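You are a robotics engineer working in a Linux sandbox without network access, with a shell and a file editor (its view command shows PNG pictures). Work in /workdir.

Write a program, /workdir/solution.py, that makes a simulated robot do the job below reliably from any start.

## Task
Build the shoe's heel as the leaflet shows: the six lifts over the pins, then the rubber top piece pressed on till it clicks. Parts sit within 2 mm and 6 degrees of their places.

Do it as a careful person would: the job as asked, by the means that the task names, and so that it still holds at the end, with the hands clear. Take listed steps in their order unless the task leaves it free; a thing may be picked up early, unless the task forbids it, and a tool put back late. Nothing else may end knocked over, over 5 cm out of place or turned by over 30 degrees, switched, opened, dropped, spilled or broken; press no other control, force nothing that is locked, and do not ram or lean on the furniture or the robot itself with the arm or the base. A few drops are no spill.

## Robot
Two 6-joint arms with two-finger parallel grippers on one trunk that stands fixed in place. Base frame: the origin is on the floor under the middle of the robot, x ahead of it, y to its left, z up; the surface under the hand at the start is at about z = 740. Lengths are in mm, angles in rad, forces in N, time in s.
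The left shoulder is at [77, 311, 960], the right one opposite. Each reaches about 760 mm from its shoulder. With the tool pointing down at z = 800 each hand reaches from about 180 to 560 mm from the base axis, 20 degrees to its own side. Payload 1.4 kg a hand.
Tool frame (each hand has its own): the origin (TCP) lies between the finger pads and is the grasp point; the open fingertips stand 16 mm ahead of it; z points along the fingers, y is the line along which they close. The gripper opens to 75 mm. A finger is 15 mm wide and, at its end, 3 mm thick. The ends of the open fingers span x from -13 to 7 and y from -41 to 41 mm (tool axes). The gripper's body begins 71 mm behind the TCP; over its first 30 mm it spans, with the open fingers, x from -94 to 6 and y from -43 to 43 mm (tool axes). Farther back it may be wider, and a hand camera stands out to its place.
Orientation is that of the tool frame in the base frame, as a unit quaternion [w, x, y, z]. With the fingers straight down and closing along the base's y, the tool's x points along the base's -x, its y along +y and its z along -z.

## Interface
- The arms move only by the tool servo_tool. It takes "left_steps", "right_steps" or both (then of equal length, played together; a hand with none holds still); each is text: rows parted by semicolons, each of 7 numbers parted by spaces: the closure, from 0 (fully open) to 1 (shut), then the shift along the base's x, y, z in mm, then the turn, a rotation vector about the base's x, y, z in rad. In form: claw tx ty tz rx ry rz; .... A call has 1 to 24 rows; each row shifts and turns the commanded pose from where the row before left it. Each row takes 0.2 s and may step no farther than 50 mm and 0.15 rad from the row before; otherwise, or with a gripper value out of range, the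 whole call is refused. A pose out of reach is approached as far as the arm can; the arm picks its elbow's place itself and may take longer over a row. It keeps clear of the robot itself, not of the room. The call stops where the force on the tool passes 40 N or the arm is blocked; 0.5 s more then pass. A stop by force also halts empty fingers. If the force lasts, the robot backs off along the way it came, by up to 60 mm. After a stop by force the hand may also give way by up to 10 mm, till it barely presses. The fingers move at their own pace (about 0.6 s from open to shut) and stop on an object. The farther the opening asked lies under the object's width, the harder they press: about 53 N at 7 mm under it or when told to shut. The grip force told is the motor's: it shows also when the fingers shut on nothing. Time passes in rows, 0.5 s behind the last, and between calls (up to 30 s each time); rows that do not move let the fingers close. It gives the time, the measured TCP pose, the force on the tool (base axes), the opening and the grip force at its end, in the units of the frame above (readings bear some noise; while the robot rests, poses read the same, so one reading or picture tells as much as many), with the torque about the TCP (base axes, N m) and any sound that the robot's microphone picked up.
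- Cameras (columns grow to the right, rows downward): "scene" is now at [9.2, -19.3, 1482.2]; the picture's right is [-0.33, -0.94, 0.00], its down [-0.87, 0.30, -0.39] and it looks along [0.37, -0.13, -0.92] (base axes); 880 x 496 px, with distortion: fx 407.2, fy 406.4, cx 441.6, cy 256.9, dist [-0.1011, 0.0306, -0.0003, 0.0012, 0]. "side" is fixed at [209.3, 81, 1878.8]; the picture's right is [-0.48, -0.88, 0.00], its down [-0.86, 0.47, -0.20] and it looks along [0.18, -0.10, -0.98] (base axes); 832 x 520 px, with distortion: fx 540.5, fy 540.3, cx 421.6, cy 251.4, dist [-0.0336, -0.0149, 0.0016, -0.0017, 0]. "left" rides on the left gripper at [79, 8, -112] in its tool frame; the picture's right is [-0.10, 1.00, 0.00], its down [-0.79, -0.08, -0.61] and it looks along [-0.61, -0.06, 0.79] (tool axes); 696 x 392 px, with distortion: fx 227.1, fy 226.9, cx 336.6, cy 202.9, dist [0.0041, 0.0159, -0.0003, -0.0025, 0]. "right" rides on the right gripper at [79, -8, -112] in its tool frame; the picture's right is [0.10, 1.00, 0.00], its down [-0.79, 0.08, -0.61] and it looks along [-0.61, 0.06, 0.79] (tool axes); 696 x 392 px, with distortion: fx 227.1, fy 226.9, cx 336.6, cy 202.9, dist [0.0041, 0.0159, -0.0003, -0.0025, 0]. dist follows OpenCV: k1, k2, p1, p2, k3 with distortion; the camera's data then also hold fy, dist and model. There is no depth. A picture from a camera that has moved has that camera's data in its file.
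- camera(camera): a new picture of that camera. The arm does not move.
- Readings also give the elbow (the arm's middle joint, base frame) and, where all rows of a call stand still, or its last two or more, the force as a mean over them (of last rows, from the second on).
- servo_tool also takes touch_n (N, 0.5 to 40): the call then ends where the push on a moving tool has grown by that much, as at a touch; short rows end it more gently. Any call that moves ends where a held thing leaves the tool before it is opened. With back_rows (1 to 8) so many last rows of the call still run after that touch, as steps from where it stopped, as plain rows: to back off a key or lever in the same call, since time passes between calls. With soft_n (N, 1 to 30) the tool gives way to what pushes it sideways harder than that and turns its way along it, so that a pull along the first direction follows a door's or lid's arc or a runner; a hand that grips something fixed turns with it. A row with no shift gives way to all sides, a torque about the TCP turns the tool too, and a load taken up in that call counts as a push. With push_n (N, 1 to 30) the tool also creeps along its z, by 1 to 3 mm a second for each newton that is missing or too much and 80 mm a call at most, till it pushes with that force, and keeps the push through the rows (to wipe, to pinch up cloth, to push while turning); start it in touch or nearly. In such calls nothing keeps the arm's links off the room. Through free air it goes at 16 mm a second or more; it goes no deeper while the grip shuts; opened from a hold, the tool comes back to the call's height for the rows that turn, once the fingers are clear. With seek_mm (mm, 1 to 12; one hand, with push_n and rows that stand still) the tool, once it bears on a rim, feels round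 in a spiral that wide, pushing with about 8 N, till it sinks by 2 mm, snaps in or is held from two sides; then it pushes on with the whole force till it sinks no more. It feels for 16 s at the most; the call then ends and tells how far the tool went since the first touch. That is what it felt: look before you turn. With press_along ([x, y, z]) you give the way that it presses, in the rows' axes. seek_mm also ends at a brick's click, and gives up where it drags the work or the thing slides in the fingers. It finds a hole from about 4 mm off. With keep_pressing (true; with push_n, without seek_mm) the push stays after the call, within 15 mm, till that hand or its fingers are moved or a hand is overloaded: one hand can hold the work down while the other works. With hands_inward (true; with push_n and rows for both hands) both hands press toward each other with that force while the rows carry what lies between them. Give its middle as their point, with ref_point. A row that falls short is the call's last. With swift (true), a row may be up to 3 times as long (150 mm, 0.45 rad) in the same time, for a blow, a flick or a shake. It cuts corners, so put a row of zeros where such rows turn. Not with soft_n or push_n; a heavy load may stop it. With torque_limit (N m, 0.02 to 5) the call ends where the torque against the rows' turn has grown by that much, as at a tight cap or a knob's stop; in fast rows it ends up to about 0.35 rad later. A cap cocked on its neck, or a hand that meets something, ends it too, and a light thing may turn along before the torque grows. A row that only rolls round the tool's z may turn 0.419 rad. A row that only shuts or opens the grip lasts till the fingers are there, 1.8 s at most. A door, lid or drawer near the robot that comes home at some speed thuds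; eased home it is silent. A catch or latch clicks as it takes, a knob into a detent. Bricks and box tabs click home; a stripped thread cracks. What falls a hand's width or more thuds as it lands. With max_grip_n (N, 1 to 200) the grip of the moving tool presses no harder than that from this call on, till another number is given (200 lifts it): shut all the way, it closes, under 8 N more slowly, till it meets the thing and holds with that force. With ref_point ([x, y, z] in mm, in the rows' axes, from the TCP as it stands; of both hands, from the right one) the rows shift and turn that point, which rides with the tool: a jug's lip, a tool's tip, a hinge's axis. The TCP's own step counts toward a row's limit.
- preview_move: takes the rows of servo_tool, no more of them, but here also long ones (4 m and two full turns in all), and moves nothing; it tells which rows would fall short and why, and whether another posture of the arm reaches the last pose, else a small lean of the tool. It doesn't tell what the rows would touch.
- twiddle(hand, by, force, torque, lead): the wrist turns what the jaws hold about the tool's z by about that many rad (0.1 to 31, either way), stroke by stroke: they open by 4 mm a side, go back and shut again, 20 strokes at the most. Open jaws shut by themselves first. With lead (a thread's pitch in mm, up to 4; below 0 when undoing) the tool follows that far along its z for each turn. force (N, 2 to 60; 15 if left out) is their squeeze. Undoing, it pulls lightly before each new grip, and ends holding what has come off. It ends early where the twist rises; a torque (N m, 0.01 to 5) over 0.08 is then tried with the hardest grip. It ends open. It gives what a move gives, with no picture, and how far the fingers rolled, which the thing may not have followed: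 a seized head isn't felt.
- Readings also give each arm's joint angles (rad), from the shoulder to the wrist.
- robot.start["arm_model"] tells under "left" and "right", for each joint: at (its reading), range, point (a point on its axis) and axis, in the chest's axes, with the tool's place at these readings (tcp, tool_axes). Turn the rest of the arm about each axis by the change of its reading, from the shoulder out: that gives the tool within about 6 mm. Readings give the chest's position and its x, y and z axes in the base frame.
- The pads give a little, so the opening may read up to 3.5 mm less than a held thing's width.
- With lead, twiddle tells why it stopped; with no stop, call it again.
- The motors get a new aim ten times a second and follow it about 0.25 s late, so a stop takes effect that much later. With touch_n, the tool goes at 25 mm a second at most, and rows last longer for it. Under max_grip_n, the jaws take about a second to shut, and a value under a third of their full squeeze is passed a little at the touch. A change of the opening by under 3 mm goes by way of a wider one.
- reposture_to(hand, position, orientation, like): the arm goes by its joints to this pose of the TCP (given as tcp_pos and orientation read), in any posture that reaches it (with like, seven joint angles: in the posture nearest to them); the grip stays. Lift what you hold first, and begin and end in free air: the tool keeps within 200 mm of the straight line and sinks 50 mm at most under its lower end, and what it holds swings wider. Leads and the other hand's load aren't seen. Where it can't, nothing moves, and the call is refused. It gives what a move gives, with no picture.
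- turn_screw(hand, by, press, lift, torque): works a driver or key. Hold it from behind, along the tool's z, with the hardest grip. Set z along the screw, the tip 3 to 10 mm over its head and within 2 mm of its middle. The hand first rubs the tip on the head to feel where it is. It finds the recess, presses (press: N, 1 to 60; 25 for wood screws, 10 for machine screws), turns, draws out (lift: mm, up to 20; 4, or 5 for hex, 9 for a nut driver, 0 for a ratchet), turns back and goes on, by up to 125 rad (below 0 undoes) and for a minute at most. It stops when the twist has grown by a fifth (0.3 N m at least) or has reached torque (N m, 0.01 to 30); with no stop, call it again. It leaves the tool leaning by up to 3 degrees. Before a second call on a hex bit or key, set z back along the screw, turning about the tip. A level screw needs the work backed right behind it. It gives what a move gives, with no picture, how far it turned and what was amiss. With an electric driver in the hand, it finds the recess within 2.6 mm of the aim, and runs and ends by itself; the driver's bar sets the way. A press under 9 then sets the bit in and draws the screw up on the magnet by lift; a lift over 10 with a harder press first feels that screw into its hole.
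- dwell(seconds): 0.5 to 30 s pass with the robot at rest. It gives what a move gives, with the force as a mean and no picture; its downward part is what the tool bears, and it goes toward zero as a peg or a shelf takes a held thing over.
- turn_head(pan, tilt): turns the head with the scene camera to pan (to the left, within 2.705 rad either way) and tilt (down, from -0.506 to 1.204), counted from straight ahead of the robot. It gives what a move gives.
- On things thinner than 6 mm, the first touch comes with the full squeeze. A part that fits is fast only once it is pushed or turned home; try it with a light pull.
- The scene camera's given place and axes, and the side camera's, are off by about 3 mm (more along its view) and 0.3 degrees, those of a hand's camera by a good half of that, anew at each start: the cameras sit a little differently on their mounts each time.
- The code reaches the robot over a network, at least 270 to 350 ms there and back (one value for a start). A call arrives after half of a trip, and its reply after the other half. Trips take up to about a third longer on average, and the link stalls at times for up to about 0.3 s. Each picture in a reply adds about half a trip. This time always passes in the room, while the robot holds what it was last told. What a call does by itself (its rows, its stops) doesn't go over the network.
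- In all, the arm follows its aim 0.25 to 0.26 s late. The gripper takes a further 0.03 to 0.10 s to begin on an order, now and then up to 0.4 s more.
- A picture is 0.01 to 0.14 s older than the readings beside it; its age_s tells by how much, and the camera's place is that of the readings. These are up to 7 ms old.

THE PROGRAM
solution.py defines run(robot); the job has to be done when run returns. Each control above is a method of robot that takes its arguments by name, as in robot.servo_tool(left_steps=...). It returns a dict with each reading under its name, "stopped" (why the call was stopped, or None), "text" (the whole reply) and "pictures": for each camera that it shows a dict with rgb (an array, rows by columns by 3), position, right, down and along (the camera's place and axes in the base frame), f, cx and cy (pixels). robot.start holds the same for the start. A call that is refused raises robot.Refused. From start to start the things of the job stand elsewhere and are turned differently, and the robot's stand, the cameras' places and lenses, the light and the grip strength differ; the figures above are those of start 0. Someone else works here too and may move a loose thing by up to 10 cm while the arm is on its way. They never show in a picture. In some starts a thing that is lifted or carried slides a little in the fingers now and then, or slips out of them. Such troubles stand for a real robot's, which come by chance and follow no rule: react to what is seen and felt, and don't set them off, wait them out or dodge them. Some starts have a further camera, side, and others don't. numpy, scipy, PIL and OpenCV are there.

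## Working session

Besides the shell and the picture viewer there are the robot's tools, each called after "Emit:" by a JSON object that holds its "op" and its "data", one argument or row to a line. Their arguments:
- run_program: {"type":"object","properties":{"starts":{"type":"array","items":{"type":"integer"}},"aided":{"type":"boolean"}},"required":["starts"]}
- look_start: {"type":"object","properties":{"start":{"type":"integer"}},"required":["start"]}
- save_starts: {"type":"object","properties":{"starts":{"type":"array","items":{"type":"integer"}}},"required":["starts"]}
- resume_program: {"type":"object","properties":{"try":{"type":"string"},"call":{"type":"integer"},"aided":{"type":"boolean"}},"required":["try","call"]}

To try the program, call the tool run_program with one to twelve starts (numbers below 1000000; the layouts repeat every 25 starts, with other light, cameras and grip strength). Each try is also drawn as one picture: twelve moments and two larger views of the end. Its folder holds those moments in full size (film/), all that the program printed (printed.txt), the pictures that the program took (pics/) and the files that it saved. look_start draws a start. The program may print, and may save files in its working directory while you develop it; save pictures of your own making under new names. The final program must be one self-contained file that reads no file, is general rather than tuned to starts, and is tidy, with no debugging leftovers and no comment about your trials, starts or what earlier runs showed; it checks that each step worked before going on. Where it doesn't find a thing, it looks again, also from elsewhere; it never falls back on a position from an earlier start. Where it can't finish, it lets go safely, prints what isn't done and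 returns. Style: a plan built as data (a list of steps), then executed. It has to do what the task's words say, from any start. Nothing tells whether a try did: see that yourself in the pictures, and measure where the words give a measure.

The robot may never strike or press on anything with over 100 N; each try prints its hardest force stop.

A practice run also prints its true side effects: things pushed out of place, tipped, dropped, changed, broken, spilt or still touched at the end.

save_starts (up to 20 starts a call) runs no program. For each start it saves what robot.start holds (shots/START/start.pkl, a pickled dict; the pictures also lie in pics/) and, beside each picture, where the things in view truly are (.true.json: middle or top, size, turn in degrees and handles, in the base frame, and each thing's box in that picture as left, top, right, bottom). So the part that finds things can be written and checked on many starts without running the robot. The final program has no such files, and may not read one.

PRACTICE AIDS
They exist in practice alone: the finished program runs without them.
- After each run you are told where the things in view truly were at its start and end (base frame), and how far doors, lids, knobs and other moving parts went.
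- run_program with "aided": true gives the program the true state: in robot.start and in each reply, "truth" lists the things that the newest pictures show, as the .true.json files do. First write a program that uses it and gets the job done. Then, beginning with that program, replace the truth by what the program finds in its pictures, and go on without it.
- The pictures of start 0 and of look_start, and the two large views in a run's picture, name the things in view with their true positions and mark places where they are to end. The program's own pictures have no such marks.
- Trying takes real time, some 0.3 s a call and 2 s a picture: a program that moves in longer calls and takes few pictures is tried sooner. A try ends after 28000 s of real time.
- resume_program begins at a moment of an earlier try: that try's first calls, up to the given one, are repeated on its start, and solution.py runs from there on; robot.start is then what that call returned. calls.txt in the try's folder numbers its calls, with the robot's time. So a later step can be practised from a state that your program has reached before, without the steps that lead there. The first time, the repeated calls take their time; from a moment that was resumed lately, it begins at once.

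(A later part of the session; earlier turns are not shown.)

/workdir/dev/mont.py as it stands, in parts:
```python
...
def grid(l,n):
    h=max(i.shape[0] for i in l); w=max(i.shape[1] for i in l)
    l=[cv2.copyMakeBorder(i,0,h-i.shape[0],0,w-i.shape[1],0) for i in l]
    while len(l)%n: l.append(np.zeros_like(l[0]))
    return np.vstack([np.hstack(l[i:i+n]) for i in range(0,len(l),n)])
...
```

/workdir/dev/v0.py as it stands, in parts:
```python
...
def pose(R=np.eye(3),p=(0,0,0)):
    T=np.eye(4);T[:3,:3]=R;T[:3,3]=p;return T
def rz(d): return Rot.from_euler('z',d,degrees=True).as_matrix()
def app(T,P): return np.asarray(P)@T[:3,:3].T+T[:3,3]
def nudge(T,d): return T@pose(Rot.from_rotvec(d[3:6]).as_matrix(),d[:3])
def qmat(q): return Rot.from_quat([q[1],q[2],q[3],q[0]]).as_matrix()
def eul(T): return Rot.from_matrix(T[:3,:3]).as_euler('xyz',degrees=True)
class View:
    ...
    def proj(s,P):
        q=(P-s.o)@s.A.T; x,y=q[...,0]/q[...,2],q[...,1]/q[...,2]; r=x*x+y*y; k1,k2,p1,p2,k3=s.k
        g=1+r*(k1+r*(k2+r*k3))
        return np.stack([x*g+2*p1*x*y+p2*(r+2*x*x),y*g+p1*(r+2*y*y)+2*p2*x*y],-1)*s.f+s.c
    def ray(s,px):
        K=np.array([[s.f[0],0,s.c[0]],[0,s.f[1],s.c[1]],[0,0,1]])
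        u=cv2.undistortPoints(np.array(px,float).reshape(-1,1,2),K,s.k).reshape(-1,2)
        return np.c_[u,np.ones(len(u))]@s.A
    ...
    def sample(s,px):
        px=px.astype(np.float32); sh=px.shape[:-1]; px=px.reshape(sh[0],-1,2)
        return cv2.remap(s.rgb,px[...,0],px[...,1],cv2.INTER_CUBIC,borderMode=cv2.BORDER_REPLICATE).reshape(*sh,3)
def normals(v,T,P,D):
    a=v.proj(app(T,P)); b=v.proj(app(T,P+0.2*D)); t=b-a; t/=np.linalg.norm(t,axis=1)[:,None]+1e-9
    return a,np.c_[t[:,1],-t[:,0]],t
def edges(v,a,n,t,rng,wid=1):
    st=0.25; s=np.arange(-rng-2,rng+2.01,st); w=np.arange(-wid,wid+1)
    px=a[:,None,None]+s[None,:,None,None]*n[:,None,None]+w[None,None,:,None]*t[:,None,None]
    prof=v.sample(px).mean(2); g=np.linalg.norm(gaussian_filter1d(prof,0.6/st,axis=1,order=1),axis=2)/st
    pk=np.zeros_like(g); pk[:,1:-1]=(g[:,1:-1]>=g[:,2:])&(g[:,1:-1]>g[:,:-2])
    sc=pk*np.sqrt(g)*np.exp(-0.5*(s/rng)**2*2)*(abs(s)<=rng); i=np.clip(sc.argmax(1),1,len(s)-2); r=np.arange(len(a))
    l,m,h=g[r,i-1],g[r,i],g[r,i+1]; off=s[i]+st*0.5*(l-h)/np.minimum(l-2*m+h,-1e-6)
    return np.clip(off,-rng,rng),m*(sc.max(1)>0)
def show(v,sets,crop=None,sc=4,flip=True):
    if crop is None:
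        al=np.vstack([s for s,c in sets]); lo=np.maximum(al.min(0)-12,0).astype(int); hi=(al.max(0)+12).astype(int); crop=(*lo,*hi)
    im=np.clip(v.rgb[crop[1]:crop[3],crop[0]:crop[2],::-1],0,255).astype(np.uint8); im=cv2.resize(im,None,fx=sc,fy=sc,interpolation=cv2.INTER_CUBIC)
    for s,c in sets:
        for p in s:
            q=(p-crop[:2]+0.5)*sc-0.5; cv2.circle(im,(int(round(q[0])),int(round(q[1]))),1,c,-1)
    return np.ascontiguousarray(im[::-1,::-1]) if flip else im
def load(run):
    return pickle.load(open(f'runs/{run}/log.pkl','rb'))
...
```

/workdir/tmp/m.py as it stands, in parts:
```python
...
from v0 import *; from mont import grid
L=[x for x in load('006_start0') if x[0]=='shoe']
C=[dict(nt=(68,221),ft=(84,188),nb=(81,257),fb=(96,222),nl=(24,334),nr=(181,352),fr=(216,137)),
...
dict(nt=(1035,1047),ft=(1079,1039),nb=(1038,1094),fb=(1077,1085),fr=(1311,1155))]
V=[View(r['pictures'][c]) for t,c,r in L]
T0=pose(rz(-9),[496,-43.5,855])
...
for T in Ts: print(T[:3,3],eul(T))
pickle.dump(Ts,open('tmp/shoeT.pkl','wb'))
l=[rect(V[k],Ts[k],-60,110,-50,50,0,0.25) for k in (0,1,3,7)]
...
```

View /workdir/tmp/a.png

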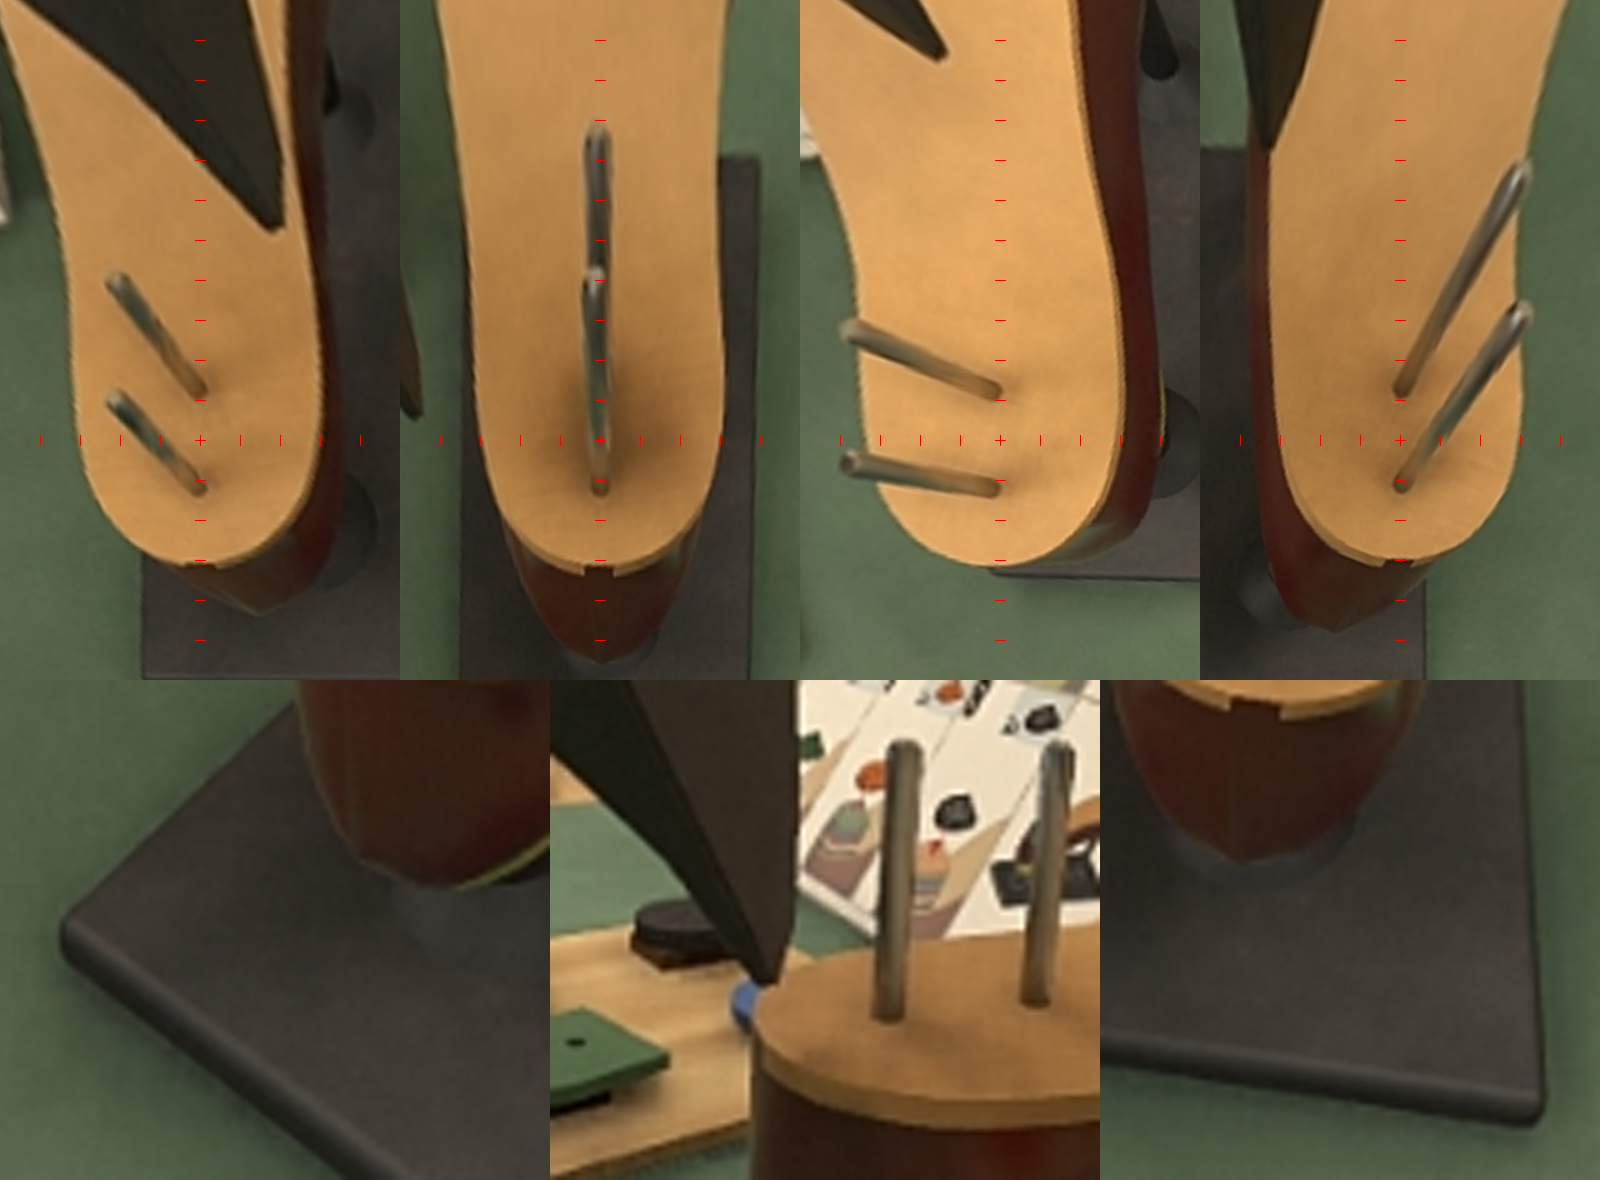

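```bash
cd /workdir; cat > dev/fitshoe.py <<'E'
import sys; sys.path.insert(0,'dev')
from v0 import *; from mont import grid
from scipy.interpolate import CubicSpline, PchipInterpolator
from scipy.sparse import lil_matrix
L=[x for x in load('006_start0') if x[0]=='shoe']
V=[View(r['pictures'][c]) for t,c,r in L]; Ts=pickle.load(open('tmp/shoeT.pkl','rb'))
ANG=np.radians([90,112.5,135,157.5,180]); XS=np.array([0,15,30,45,60,80,100,120,140,160,180.])
# par: 4 radii(112..180), yl(11), yr(11), z(8), thick, base x0, x1, hw, zt, zb, rho, pinr
par=np.r_[31,31.3,31.6,32, [31,31.5,31.5,30,29,30,35,41,45,46,43],[31,31,30,27,25,25,30,38,44,46,43],[2,8,19,31,40,45,47,47],4,-37,223,65,-104,-112,3,2.5]
def curve(par):
    r=par[:4]; yl=par[4:15]; yr=par[15:26]
    A=np.c_[r*np.cos(ANG[1:]),r*np.sin(ANG[1:])]
    K=np.vstack([np.c_[XS,yl][::-1],A,(A[:-1]*[1,-1])[::-1],np.c_[XS,-yr]])
    s=np.r_[0,np.cumsum(np.r_[np.diff(XS)[::-1],np.full(8,12.2),np.diff(XS)])]
    cs=CubicSpline(s,K); zz=PchipInterpolator(np.r_[-40,XS[2:]],np.r_[0,0,par[26:34]])
    u=np.linspace(0,s[-1],230); P=cs(u); Q=cs(u+0.01); P=np.c_[P,zz(P[:,0])]; Q=np.c_[Q,zz(Q[:,0])]
    return P,(Q-P)*100
def model(par,cam):
    P,D=curve(par); N=np.c_[D[:,1],-D[:,0],0*D[:,0]]; view=cam-P; view/=np.linalg.norm(view,axis=1)[:,None]
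    face=(view*N).sum(1); up=np.cross(N,D); top=(view*np.c_[-np.gradient(P[:,2])/np.where(abs(np.gradient(P[:,0]))>0.3,np.gradient(P[:,0]),1e9),0*face,1+0*face]).sum(1)
    th,x0,x1,hw,zt,zb,rho,pr=par[34:]
    Ps=[P,P-[0,0,th]];Ds=[D,D];ok=[(face<-0.03)&(top>0.12),(face>0.2)&(abs(P[:,1])>6)]
    for a,b in (((x0+rho,hw-rho),(x0+rho,-hw+rho)),((x0+rho,-hw+rho),(x1-rho,-hw+rho)),((x1-rho,hw-rho),(x0+rho,hw-rho)),((x1-rho,-hw+rho),(x1-rho,hw-rho))):
        a=np.r_[a,0];b=np.r_[b,0];d=(b-a)/np.linalg.norm(b-a); n=np.array([d[1],-d[0],0]); u=np.linspace(.04,.96,24)[:,None]; E=a+u*(b-a)
        facing=(cam-a)@n>0; E=E+[0,0,zb+rho if facing else zt-rho]; m=np.cross(d,cam-E); m/=np.linalg.norm(m,axis=1)[:,None]; m*=np.sign(m@n)[:,None]
        Ps.append(E+rho*m);Ds.append(np.tile(d,(24,1)));ok.append(np.ones(24,bool))
    for x in (-12,12):
        w=np.array([-(cam[1]),cam[0]-x,0]); w/=np.linalg.norm(w)
        for sg in (1,-1):
            Ps.append(np.c_[np.full(12,x),np.zeros(12),np.linspace(3,35,12)]+sg*pr*w);Ds.append(np.tile([0,0,1.],(12,1)));ok.append(np.ones(12,bool))
    return np.vstack(Ps),np.vstack(Ds),np.concatenate(ok)
def hidden(v,T,par,a,n):
    m=np.zeros((392,696),np.uint8); P,_=curve(par)
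    S=v.proj(app(T,P)); S2=v.proj(app(T,P-[0,0,45]))
    for i in range(len(P)-1): cv2.fillConvexPoly(m,np.int32([S[i],S[i+1],S2[i+1],S2[i]]),1)
    cv2.fillPoly(m,[np.int32(S)],1); m=cv2.dilate(m,np.ones((7,7)))
    g=np.zeros_like(m); cv2.fillPoly(g,[np.int32([[284,162],[266,162],[150,270],[150,392],[520,392],[520,280],[404,172],[386,172],[386,272],[280,272]])],1)
    q=np.clip(np.int32(a),0,[695,391]); h=g[q[:,1],q[:,0]]>0; h[460:556]|=m[q[460:556,1],q[460:556,0]]>0
    return h|(a[:,1]<3)
for it,rng in enumerate((3,3,3,5,5,4,3,3,2,2,2,1.5)):
    obs=[]
    for v,T in zip(V,Ts):
        P,D,ok=model(par,app(np.linalg.inv(T),v.o)); a,n,t=normals(v,T,P,D); ok&=~hidden(v,T,par,a,n)
        if it<3: ok[:460]&=P[:460,0]<30
        o,g=edges(v,a,n,t,rng); w=np.minimum(g/6,1)*ok; w[556:]*=0.5; obs.append((a+o[:,None]*n,n,w))
    NP=len(par)
    def f(x):
        p=par+x[:NP]; out=[x[:NP]*0.1,[50*(p[36]-p[35]-260),50*(p[37]-65)],0.15*np.diff(p[4:15],2),0.15*np.diff(p[15:26],2),0.1*np.diff(p[26:34],2)]
        for k,(v,T,(m,n,w)) in enumerate(zip(V,Ts,obs)):
            T=nudge(T,x[NP+6*k:NP+6+6*k]); P,D,_=model(p,app(np.linalg.inv(T),v.o)); out.append((((v.proj(app(T,P))-m)*n).sum(1)*w)[w>0])
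        return np.concatenate(out)
    r=least_squares(f,np.zeros(NP+6*len(V)),loss='cauchy',f_scale=max(0.25,rng/6),x_scale=np.r_[np.ones(NP),np.tile([1,1,1,.01,.01,.01],len(V))],max_nfev=8)
    par=par+r.x[:NP]; Ts=[nudge(T,r.x[NP+6*k:NP+6+6*k]) for k,T in enumerate(Ts)]; print(it,np.median(abs(r.fun)).round(3),flush=True)
print(par[:4],par[4:15],par[15:26],par[26:34],par[34:],sep='\n')
l=[]
for v,T,(m,n,w) in zip(V,Ts,obs):
    print(T[:3,3],eul(T)); P,D,ok=model(par,app(np.linalg.inv(T),v.o)); l.append(show(v,[(v.proj(app(T,P[w>0])),(255,255,0))],(230,40,450,290),2.5))
cv2.imwrite('tmp/a.png',grid([l[i] for i in (1,3,4,6,7,10)],3)); pickle.dump((par,Ts),open('tmp/shoefit.pkl','wb'))
E
time python3 dev/fitshoe.py | tail -18
```

```text
10 0.103
11 0.096
[29.08 29.74 30.69 30.91]
[29.49 31.07 31.71 32.59 33.68 35.77 38.38 40.69 40.63 49.38 74.73]
[29.52 30.3  29.15 27.72 25.94 26.76 30.24 37.69 41.82 43.5  40.24]
[ 1.43  7.13 18.25 29.45 36.04 36.77 40.56 36.8 ]
[   3.6   -38.95  221.05   65.   -105.24 -113.93    2.82    2.36]
[487.12 -30.42 863.85] [ 3.86 -0.26 -9.18]
[485.43 -34.57 858.75] [ 3.99  0.94 -8.66]
[486.92 -33.86 860.11] [ 4.37  0.65 -8.57]
[494.72 -27.36 871.39] [ 5.55 -0.42 -8.44]
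[458.42 -45.75 836.82] [ 1.81  5.04 -8.95]
[486.67 -29.07 865.23] [ 5.11 -0.85 -7.61]
[486.88 -33.67 860.29] [ 4.09 -1.3  -8.31]
[487.9  -34.03 863.8 ] [ 4.21  0.62 -8.89]
[486.21 -37.73 859.76] [ 3.41  1.42 -9.04]
[482.94 -30.91 859.37] [ 3.73  1.26 -8.07]
[504.9  -20.91 884.12] [ 7.34 -3.07 -8.6 ]
real	1m36.053s
user	1m45.899s
sys	0m0.137s
```

View /workdir/tmp/a.png

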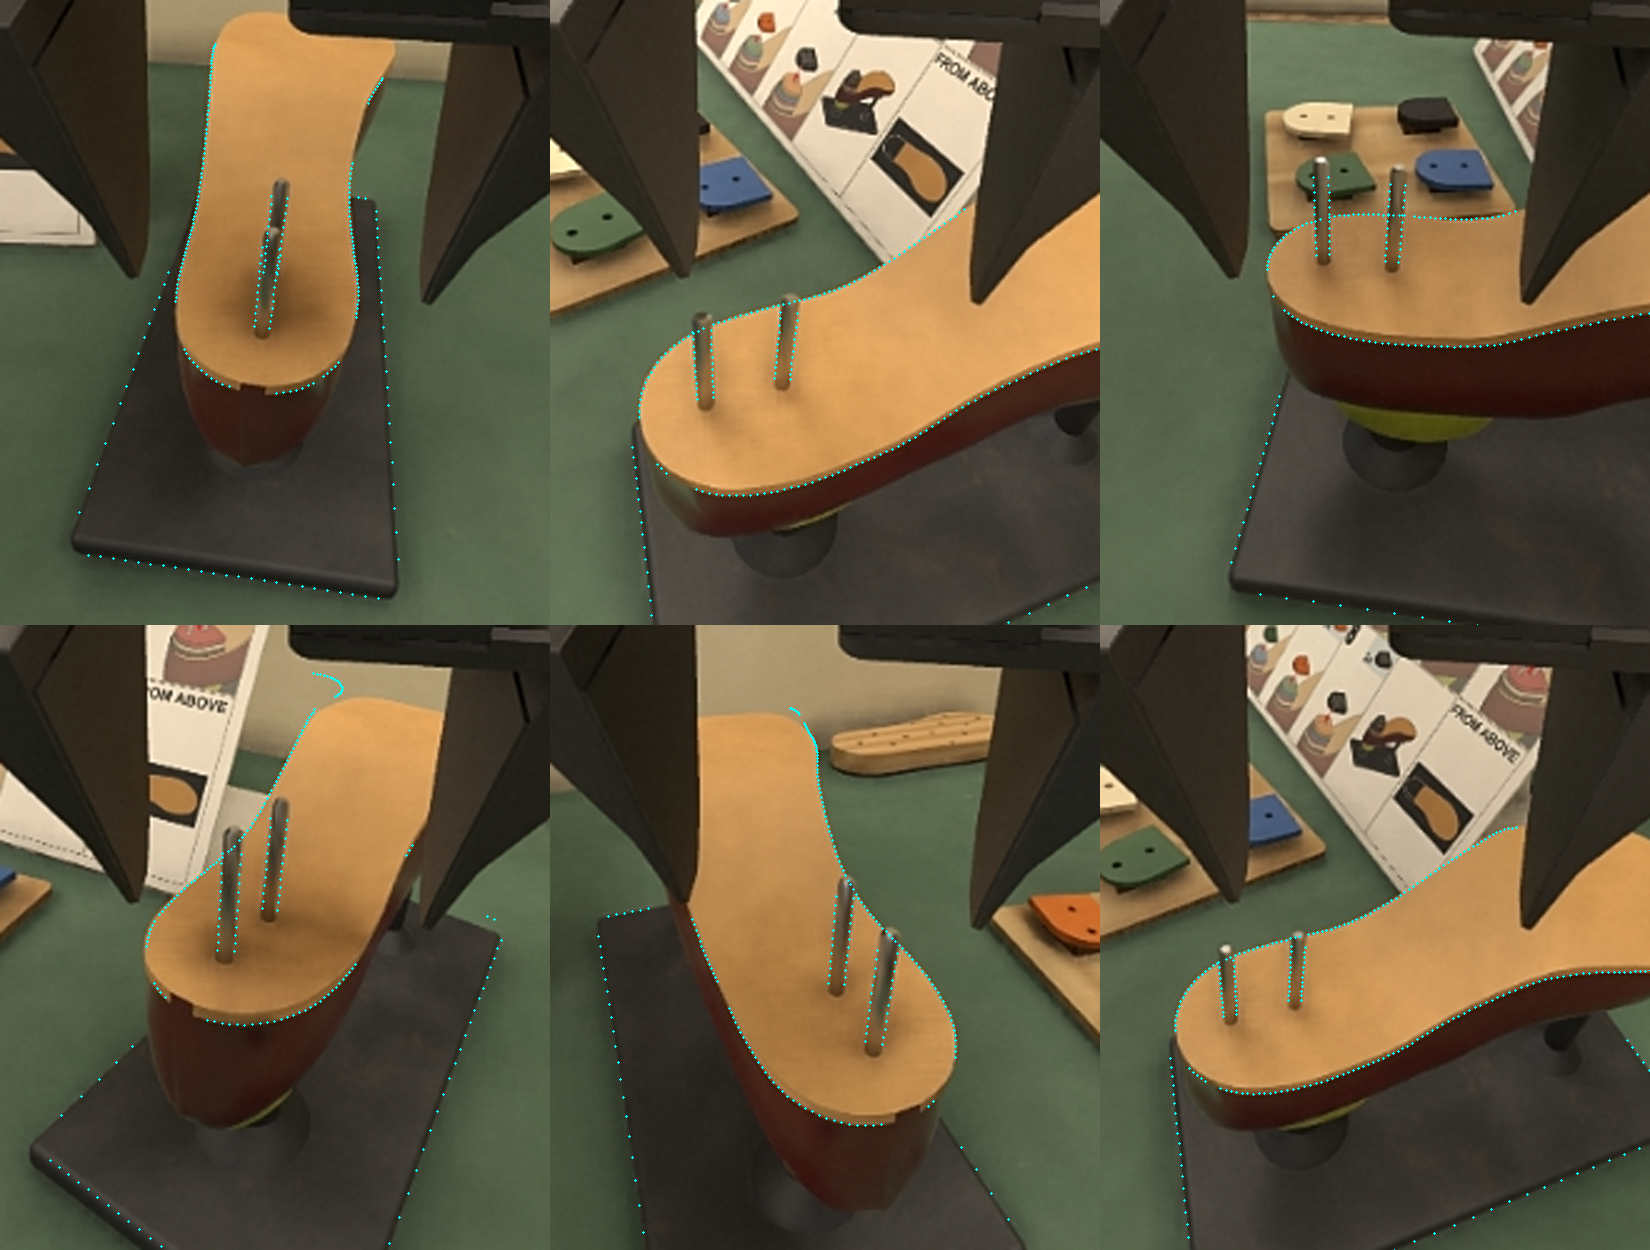

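```bash
cd /workdir; sed -n 1,13p runs/006_start0/printed.txt | cut -c1-130
cat > tmp/m.py <<'E'
import sys; sys.path.insert(0,'dev')
from v0 import *; from mont import grid
l=[]
for run,k,cam in (('005_start0',4,'right'),('005_start0',7,'left')):
    tag,c,r=load(run)[k]; v=View(r['pictures'][cam]); T=pose(qmat(r[cam+'_orientation']),r[cam+'_tcp_pos'])
    for y in (37.5,-37.5):
        Z,X=np.meshgrid(np.arange(-60,30,.2),np.arange(20,-60,-.2),indexing='ij')
        im=np.clip(255*(np.clip(v.sample(v.proj(app(T,np.stack([X,y+0*X,Z],-1)))),0,255)/255)**0.55,0,255)[...,::-1].astype(np.uint8).copy()
        for x in range(-50,20,10):
            for z in range(-50,30,10): cv2.circle(im,((20-x)*5,(z+60)*5),3 if x==z==0 else 1,(0,255,255),-1)
        l.append(im)
a=np.hstack(l)
s=pickle.load(open('shots/1/start.pkl','rb'))
b=np.hstack([cv2.resize((255*(s['pictures'][c]['rgb'][140:392,130:530,::-1]/255)**.55).astype(np.uint8),None,fx=2,fy=2,interpolation=cv2.INTER_CUBIC) for c in('right','left')])
cv2.imwrite('tmp/a.png',np.vstack([a,b]))
E
python3 tmp/m.py
```

```text
right go [ 400 -200 1000] err [-4.1 -1.3  1.4] [ 0.32 -0.04  0.05] [-8.1, -2.5, -6.0] None []
right go [504.11 -44.77 949.33] err [-47.01 -78.23  21.97] [-0.49 -6.17  0.04] [-7.7, -3.9, -4.5] None []
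right go [467.91 -39.04 902.23] err [-4.41  1.44  4.27] [0.08 1.06 0.21] [4.5, 2.9, 2.0] None []
right go [484.73 -48.97 919.82] err [-0.33  0.17 -0.62] [-0.18 -0.59 -0.65] [7.4, 5.8, 1.4] None []
right go [490.77 -52.89 932.42] err [21.73 12.79  2.68] [ 4.64 -7.02 -5.78] [-7.0, -3.6, -1.3] None []
right go [491.14 -74.09 897.03] err [-25.04 -15.11 -15.13] [-7.13  5.18  0.94] [5.4, 2.2, 2.3] None []
right go [478.25 -65.38 887.47] err [ 0.55 -1.32  4.03] [ 0.22 -0.98 -0.17] [5.7, 2.2, 1.0] None []
right go [474.67 -49.6  892.32] err [-1.17  1.5   2.78] [ 0.13 -0.42  0.15] [-6.1, -4.7, -1.7] None []
right go [483.94 -33.73 918.6 ] err [9.66 6.03 0.7 ] [ 1.37 -1.87  0.32] [-9.4, -7.7, -4.0] None []
right go [497.55 -51.56 949.33] err [  0.85  27.26 -27.33] [-15.49 -13.82  36.69] [-4.7, -2.5, -2.2] None []
right go [427.8  -44.68 953.21] err [-12.8  -11.52  -4.21] [-3.87  1.48 -1.68] [5.1, 4.1, 1.3] None []
right go [522.72 -82.02 972.42] err [-11.22  15.32   3.08] [  5.24  -8.76 -15.91] [-2.5, -0.7, -3.1] None []
right go [ 450 -250  980] err [-13.4  -7.9  -7.5] [2.48 4.38 0.56] [6.1, 0.7, 2.0] None []Traceback (most recent call last):
  File "/workdir/tmp/m.py", line 5, in <module>
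    tag,c,r=load(run)[k]; v=View(r['pictures'][cam]); T=pose(qmat(r[cam+'_orientation']),r[cam+'_tcp_pos'])
                                                                  ~^^^^^^^^^^^^^^^^^^^^
KeyError: 'right_orientation'
```

View /workdir/tmp/a.png

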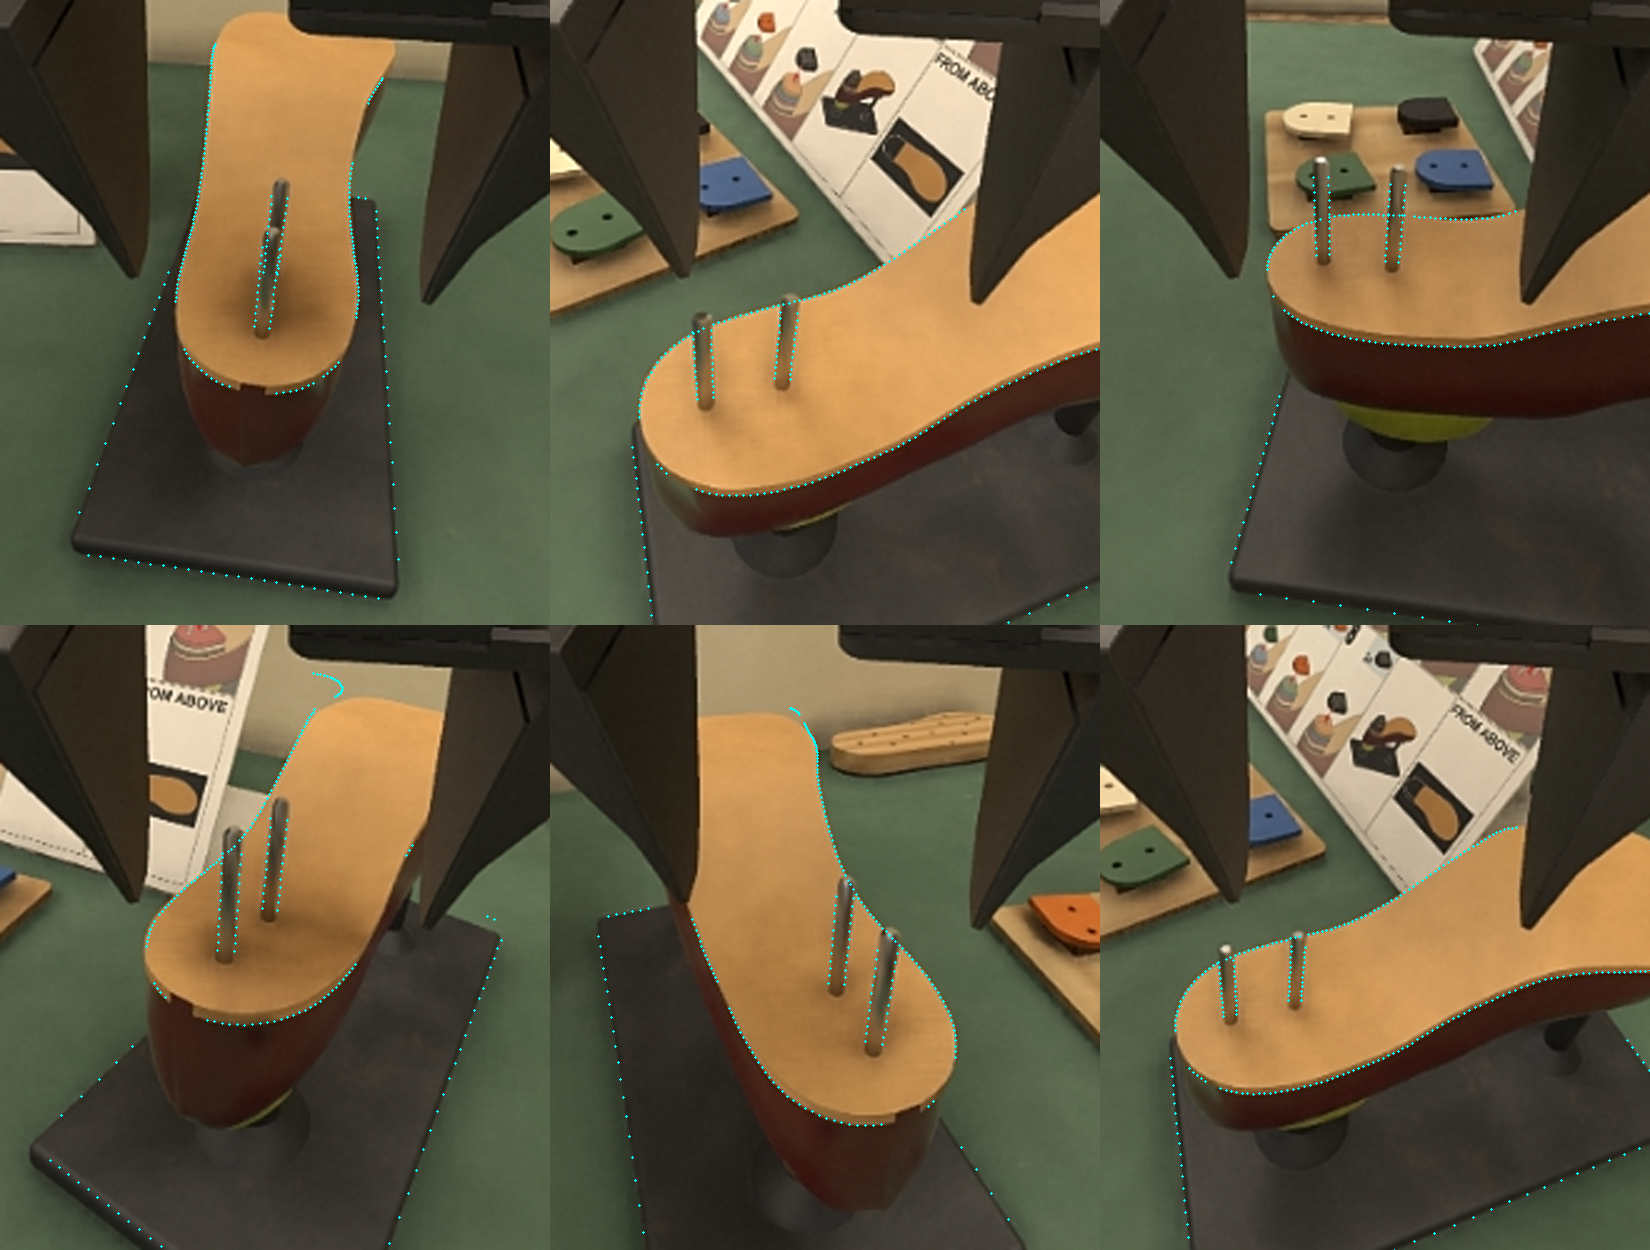

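```bash
cd /workdir; cat > tmp/m.py <<'E'
import sys; sys.path.insert(0,'dev')
from v0 import *; from mont import grid
l=[]
r=pickle.load(open('shots/1/start.pkl','rb'))
for cam in ('right','left'):
    v=View(r['pictures'][cam]); T=pose(qmat(r[cam+'_orientation']),r[cam+'_tcp_pos'])
    for y in (37.5,-37.5):
        Z,X=np.meshgrid(np.arange(-60,30,.25),np.arange(20,-60,-.25),indexing='ij')
        im=np.clip(255*(np.clip(v.sample(v.proj(app(T,np.stack([X,y+0*X,Z],-1)))),0,255)/255)**0.55,0,255)[...,::-1].astype(np.uint8).copy()
        for x in range(-50,20,10):
            for z in range(-50,30,10): cv2.circle(im,((20-x)*4,(z+60)*4),3 if x==z==0 else 1,(0,255,255),-1)
        l.append(im)
a=np.hstack(l)
b=np.hstack([cv2.resize((255*(r['pictures'][c]['rgb'][140:392,130:530,::-1]/255)**.55).astype(np.uint8),None,fx=1.6,fy=1.6,interpolation=cv2.INTER_CUBIC) for c in('right','left')])
cv2.imwrite('tmp/a.png',np.vstack([a,b]))
E
python3 tmp/m.py
```

```text
(no output)
```

View /workdir/tmp/a.png

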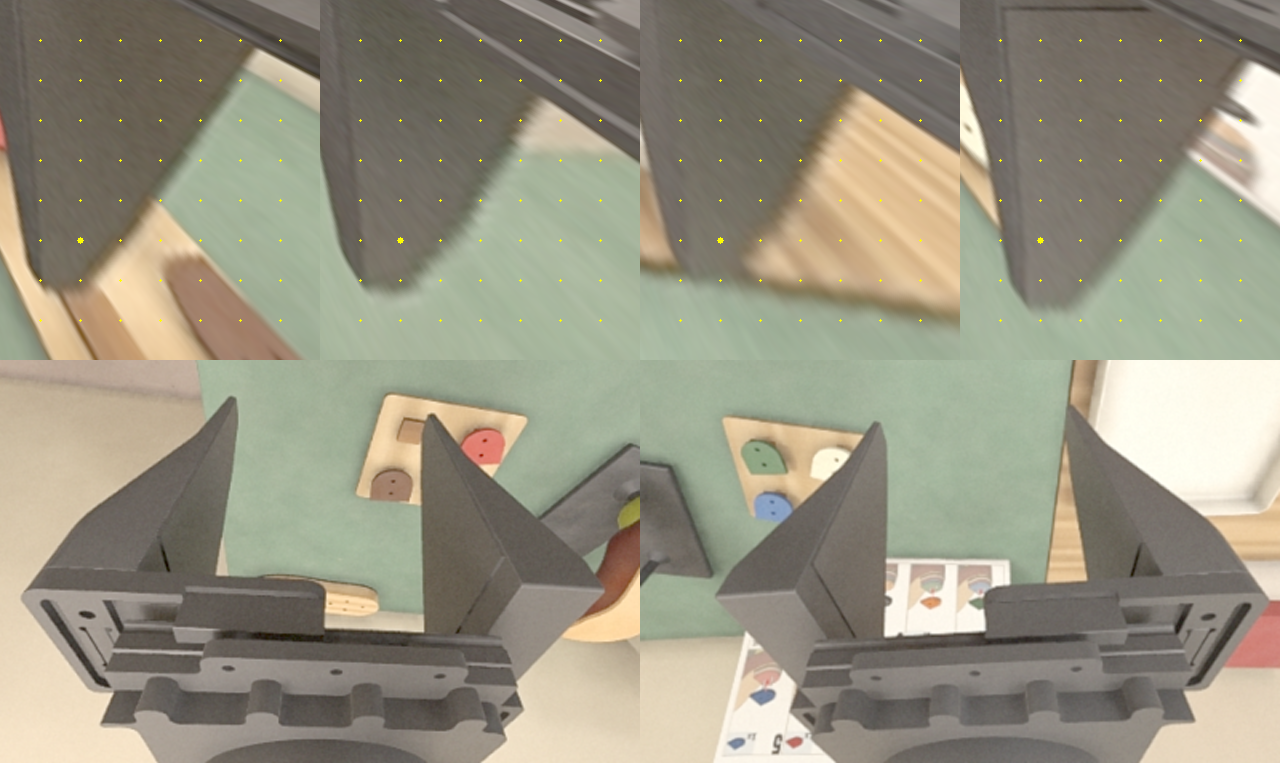

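```bash
cd /workdir
cat > tmp/m.py <<'E'
import sys; sys.path.insert(0,'dev')
from v0 import *; import json
from collections import defaultdict
D=defaultdict(list)
def mat(rgb):
    r,g,b=rgb.reshape(-1,3).T; m=(g>r*1.06)&(g>b*1.06)&(g>45); return np.median(rgb.reshape(-1,3)[m],0),m.mean()
for i in list(range(16))+[25,26,27,28,50,51]:
    s=pickle.load(open(f'shots/{i}/start.pkl','rb')); v=View(s['pictures']['scene'])
    m,fr=mat(v.rgb); print(i,m,round(fr,2),*mat(View(s['pictures']['right']).rgb),end=' | ' if i%2==0 else '\n')
    for t in json.load(open(f'shots/{i}/pics/000_scene.true.json'))['things']:
        if ('lift' in t['name'] and 'board' not in t['name']) or 'rubber' in t['name']:
            if abs(s['right_tcp_pos'][1])<300 and t['centre'][1]<0 or s['left_tcp_pos'][1]<300: continue
            T=pose(rz(t['yaw']+90),np.array(t['centre'])+[0,0,3]); P=np.array([[x,y,0] for x in(-8,0,8) for y in (-12,-8,8,12)])
            c=np.median(v.sample(v.proj(app(T,P))[None])[0],0); l=np.log(c+8)-np.log(m+8); D[t['name']].append([l[0]-l[1],l[2]-l[1],l.mean()])
for k,v in D.items(): v=np.array(v); print(k,np.median(v,0),v.min(0),v.max(0))
for tag,cam,r in load('006_start0')[11:]:
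    v=View(r['pictures'][cam]); print(tag[:3],mat(v.rgb)[0].astype(int),end='')
r=pickle.load(open('shots/1/start.pkl','rb')); v=View(r['pictures']['right']); T=pose(qmat(r['right_orientation']),r['right_tcp_pos'])
o=app(np.linalg.inv(T),v.o)
for px in ((507,286),(464,286),(178,243),(144,284),(397,179),(275,169),(240,277)):
    d=v.ray([px])[0]@T[:3,:3]; print(px,o+d*(9-o[0])/d[0])
E
python3 tmp/m.py
```

```text
0 [109. 130.  98.] 0.25 [ 91. 106.  79.] 0.34027166901243255 | 1 [ 94. 112.  86.] 0.21 [115. 133. 103.] 0.3708545918367347
2 [ 83. 109.  92.] 0.25 [ 81. 104.  84.] 0.5261039760731879 | 3 [ 97. 124. 106.] 0.23 [ 85. 103.  87.] 0.504500938306357
4 [91. 98. 75.] 0.17 [71. 87. 66.] 0.4966316267886465 | 5 [117. 133.  99.] 0.14 [109. 134. 105.] 0.45274381304245837
6 [103. 124.  94.] 0.32 [119. 143. 110.] 0.3664709418250059 | 7 [ 94. 112.  90.] 0.27 [102. 117.  94.] 0.37132374501524745
8 [ 92. 109.  83.] 0.18 [ 87. 102.  78.] 0.5168382007975604 | 9 [111. 138. 112.] 0.24 [135. 166. 132.] 0.5242273633591368
10 [ 95. 113.  89.] 0.23 [ 89. 109.  88.] 0.5065461529439362 | 11 [102. 124.  94.] 0.24 [ 99. 120.  92.] 0.37726879544921416
12 [ 85. 103.  78.] 0.14 [ 84. 103.  79.] 0.476157488857612 | 13 [ 87. 107.  84.] 0.29 [81. 99. 76.] 0.3567946575181797
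14 [ 98. 120.  96.] 0.2 [ 96. 118.  93.] 0.51070622214403 | 15 [101. 116.  87.] 0.31 [ 97. 119.  94.] 0.364825240441004
25 [ 99. 119.  93.] 0.2 [ 98. 124. 102.] 0.5011069082805536
26 [83. 97. 77.] 0.22 [ 91. 110.  87.] 0.370220501993901 | 27 [79. 96. 74.] 0.35 [87. 95. 70.] 0.33729181327703495
28 [ 84. 103.  81.] 0.23 [ 75. 107.  92.] 0.5514565740089139 | 50 [ 88. 104.  83.] 0.23 [66. 86. 71.] 0.35767431972789115 | 51 [89. 98. 73.] 0.24 [ 87. 109.  87.] 0.37365851513019
brown heel lift [ 0.52 -0.05 -0.39] [ 0.5  -0.08 -0.42] [ 0.55 -0.04 -0.33]
cream heel lift [ 0.27 -0.    0.71] [ 0.17 -0.03  0.63] [0.28 0.04 0.76]
red heel lift [ 1.13  0.05 -0.17] [ 1.11  0.03 -0.21] [ 1.16  0.06 -0.13]
blue heel lift [-0.12  0.57 -0.01] [-0.15  0.55 -0.03] [-0.11  0.59  0.05]
green heel lift [-0.09 -0.14 -0.21] [-0.12 -0.16 -0.27] [-0.07 -0.12 -0.15]
orange heel lift [ 0.75 -0.56  0.12] [ 0.74 -0.59  0.09] [ 0.77 -0.54  0.16]
rubber top piece [ 0.23  0.14 -0.68] [ 0.22  0.12 -0.73] [ 0.26  0.16 -0.6 ]
bro [ 90 104  77]bro [ 87 101  75]bro [ 88 103  76]red [ 92 106  79]red [ 98 113  85]red [ 88 102  76]ora [ 92 106  79]ora [ 86 100  74]ora [75 87 64]cre [109 133 102]cre [ 97 119  92]cre [ 94 115  88]gre [ 96 118  91]gre [ 83 100  77]gre [ 88 107  82]blu [ 83 104  77]blu [ 81 101  74]blu [ 83 102  76]rub [ 92 112  85]rub [112 133 104]rub [ 91 112  85]bro [ 94 110  81]bro [ 87 101  75]bro [ 89 104  77]bro [ 96 112  82]bro [85 99 74]bro [83 97 71]bro [ 88 102  75](507, 286) [  9.    62.52 -64.71]
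(464, 286) [  9.    45.6  -65.94]
(178, 243) [  9.   -59.92 -54.7 ]
(144, 284) [  9.   -60.71 -71.6 ]
(397, 179) [ 9.   36.21  6.12]
(275, 169) [  9.   -37.36   5.27]
(240, 277) [  9.   -33.37 -67.56]
```

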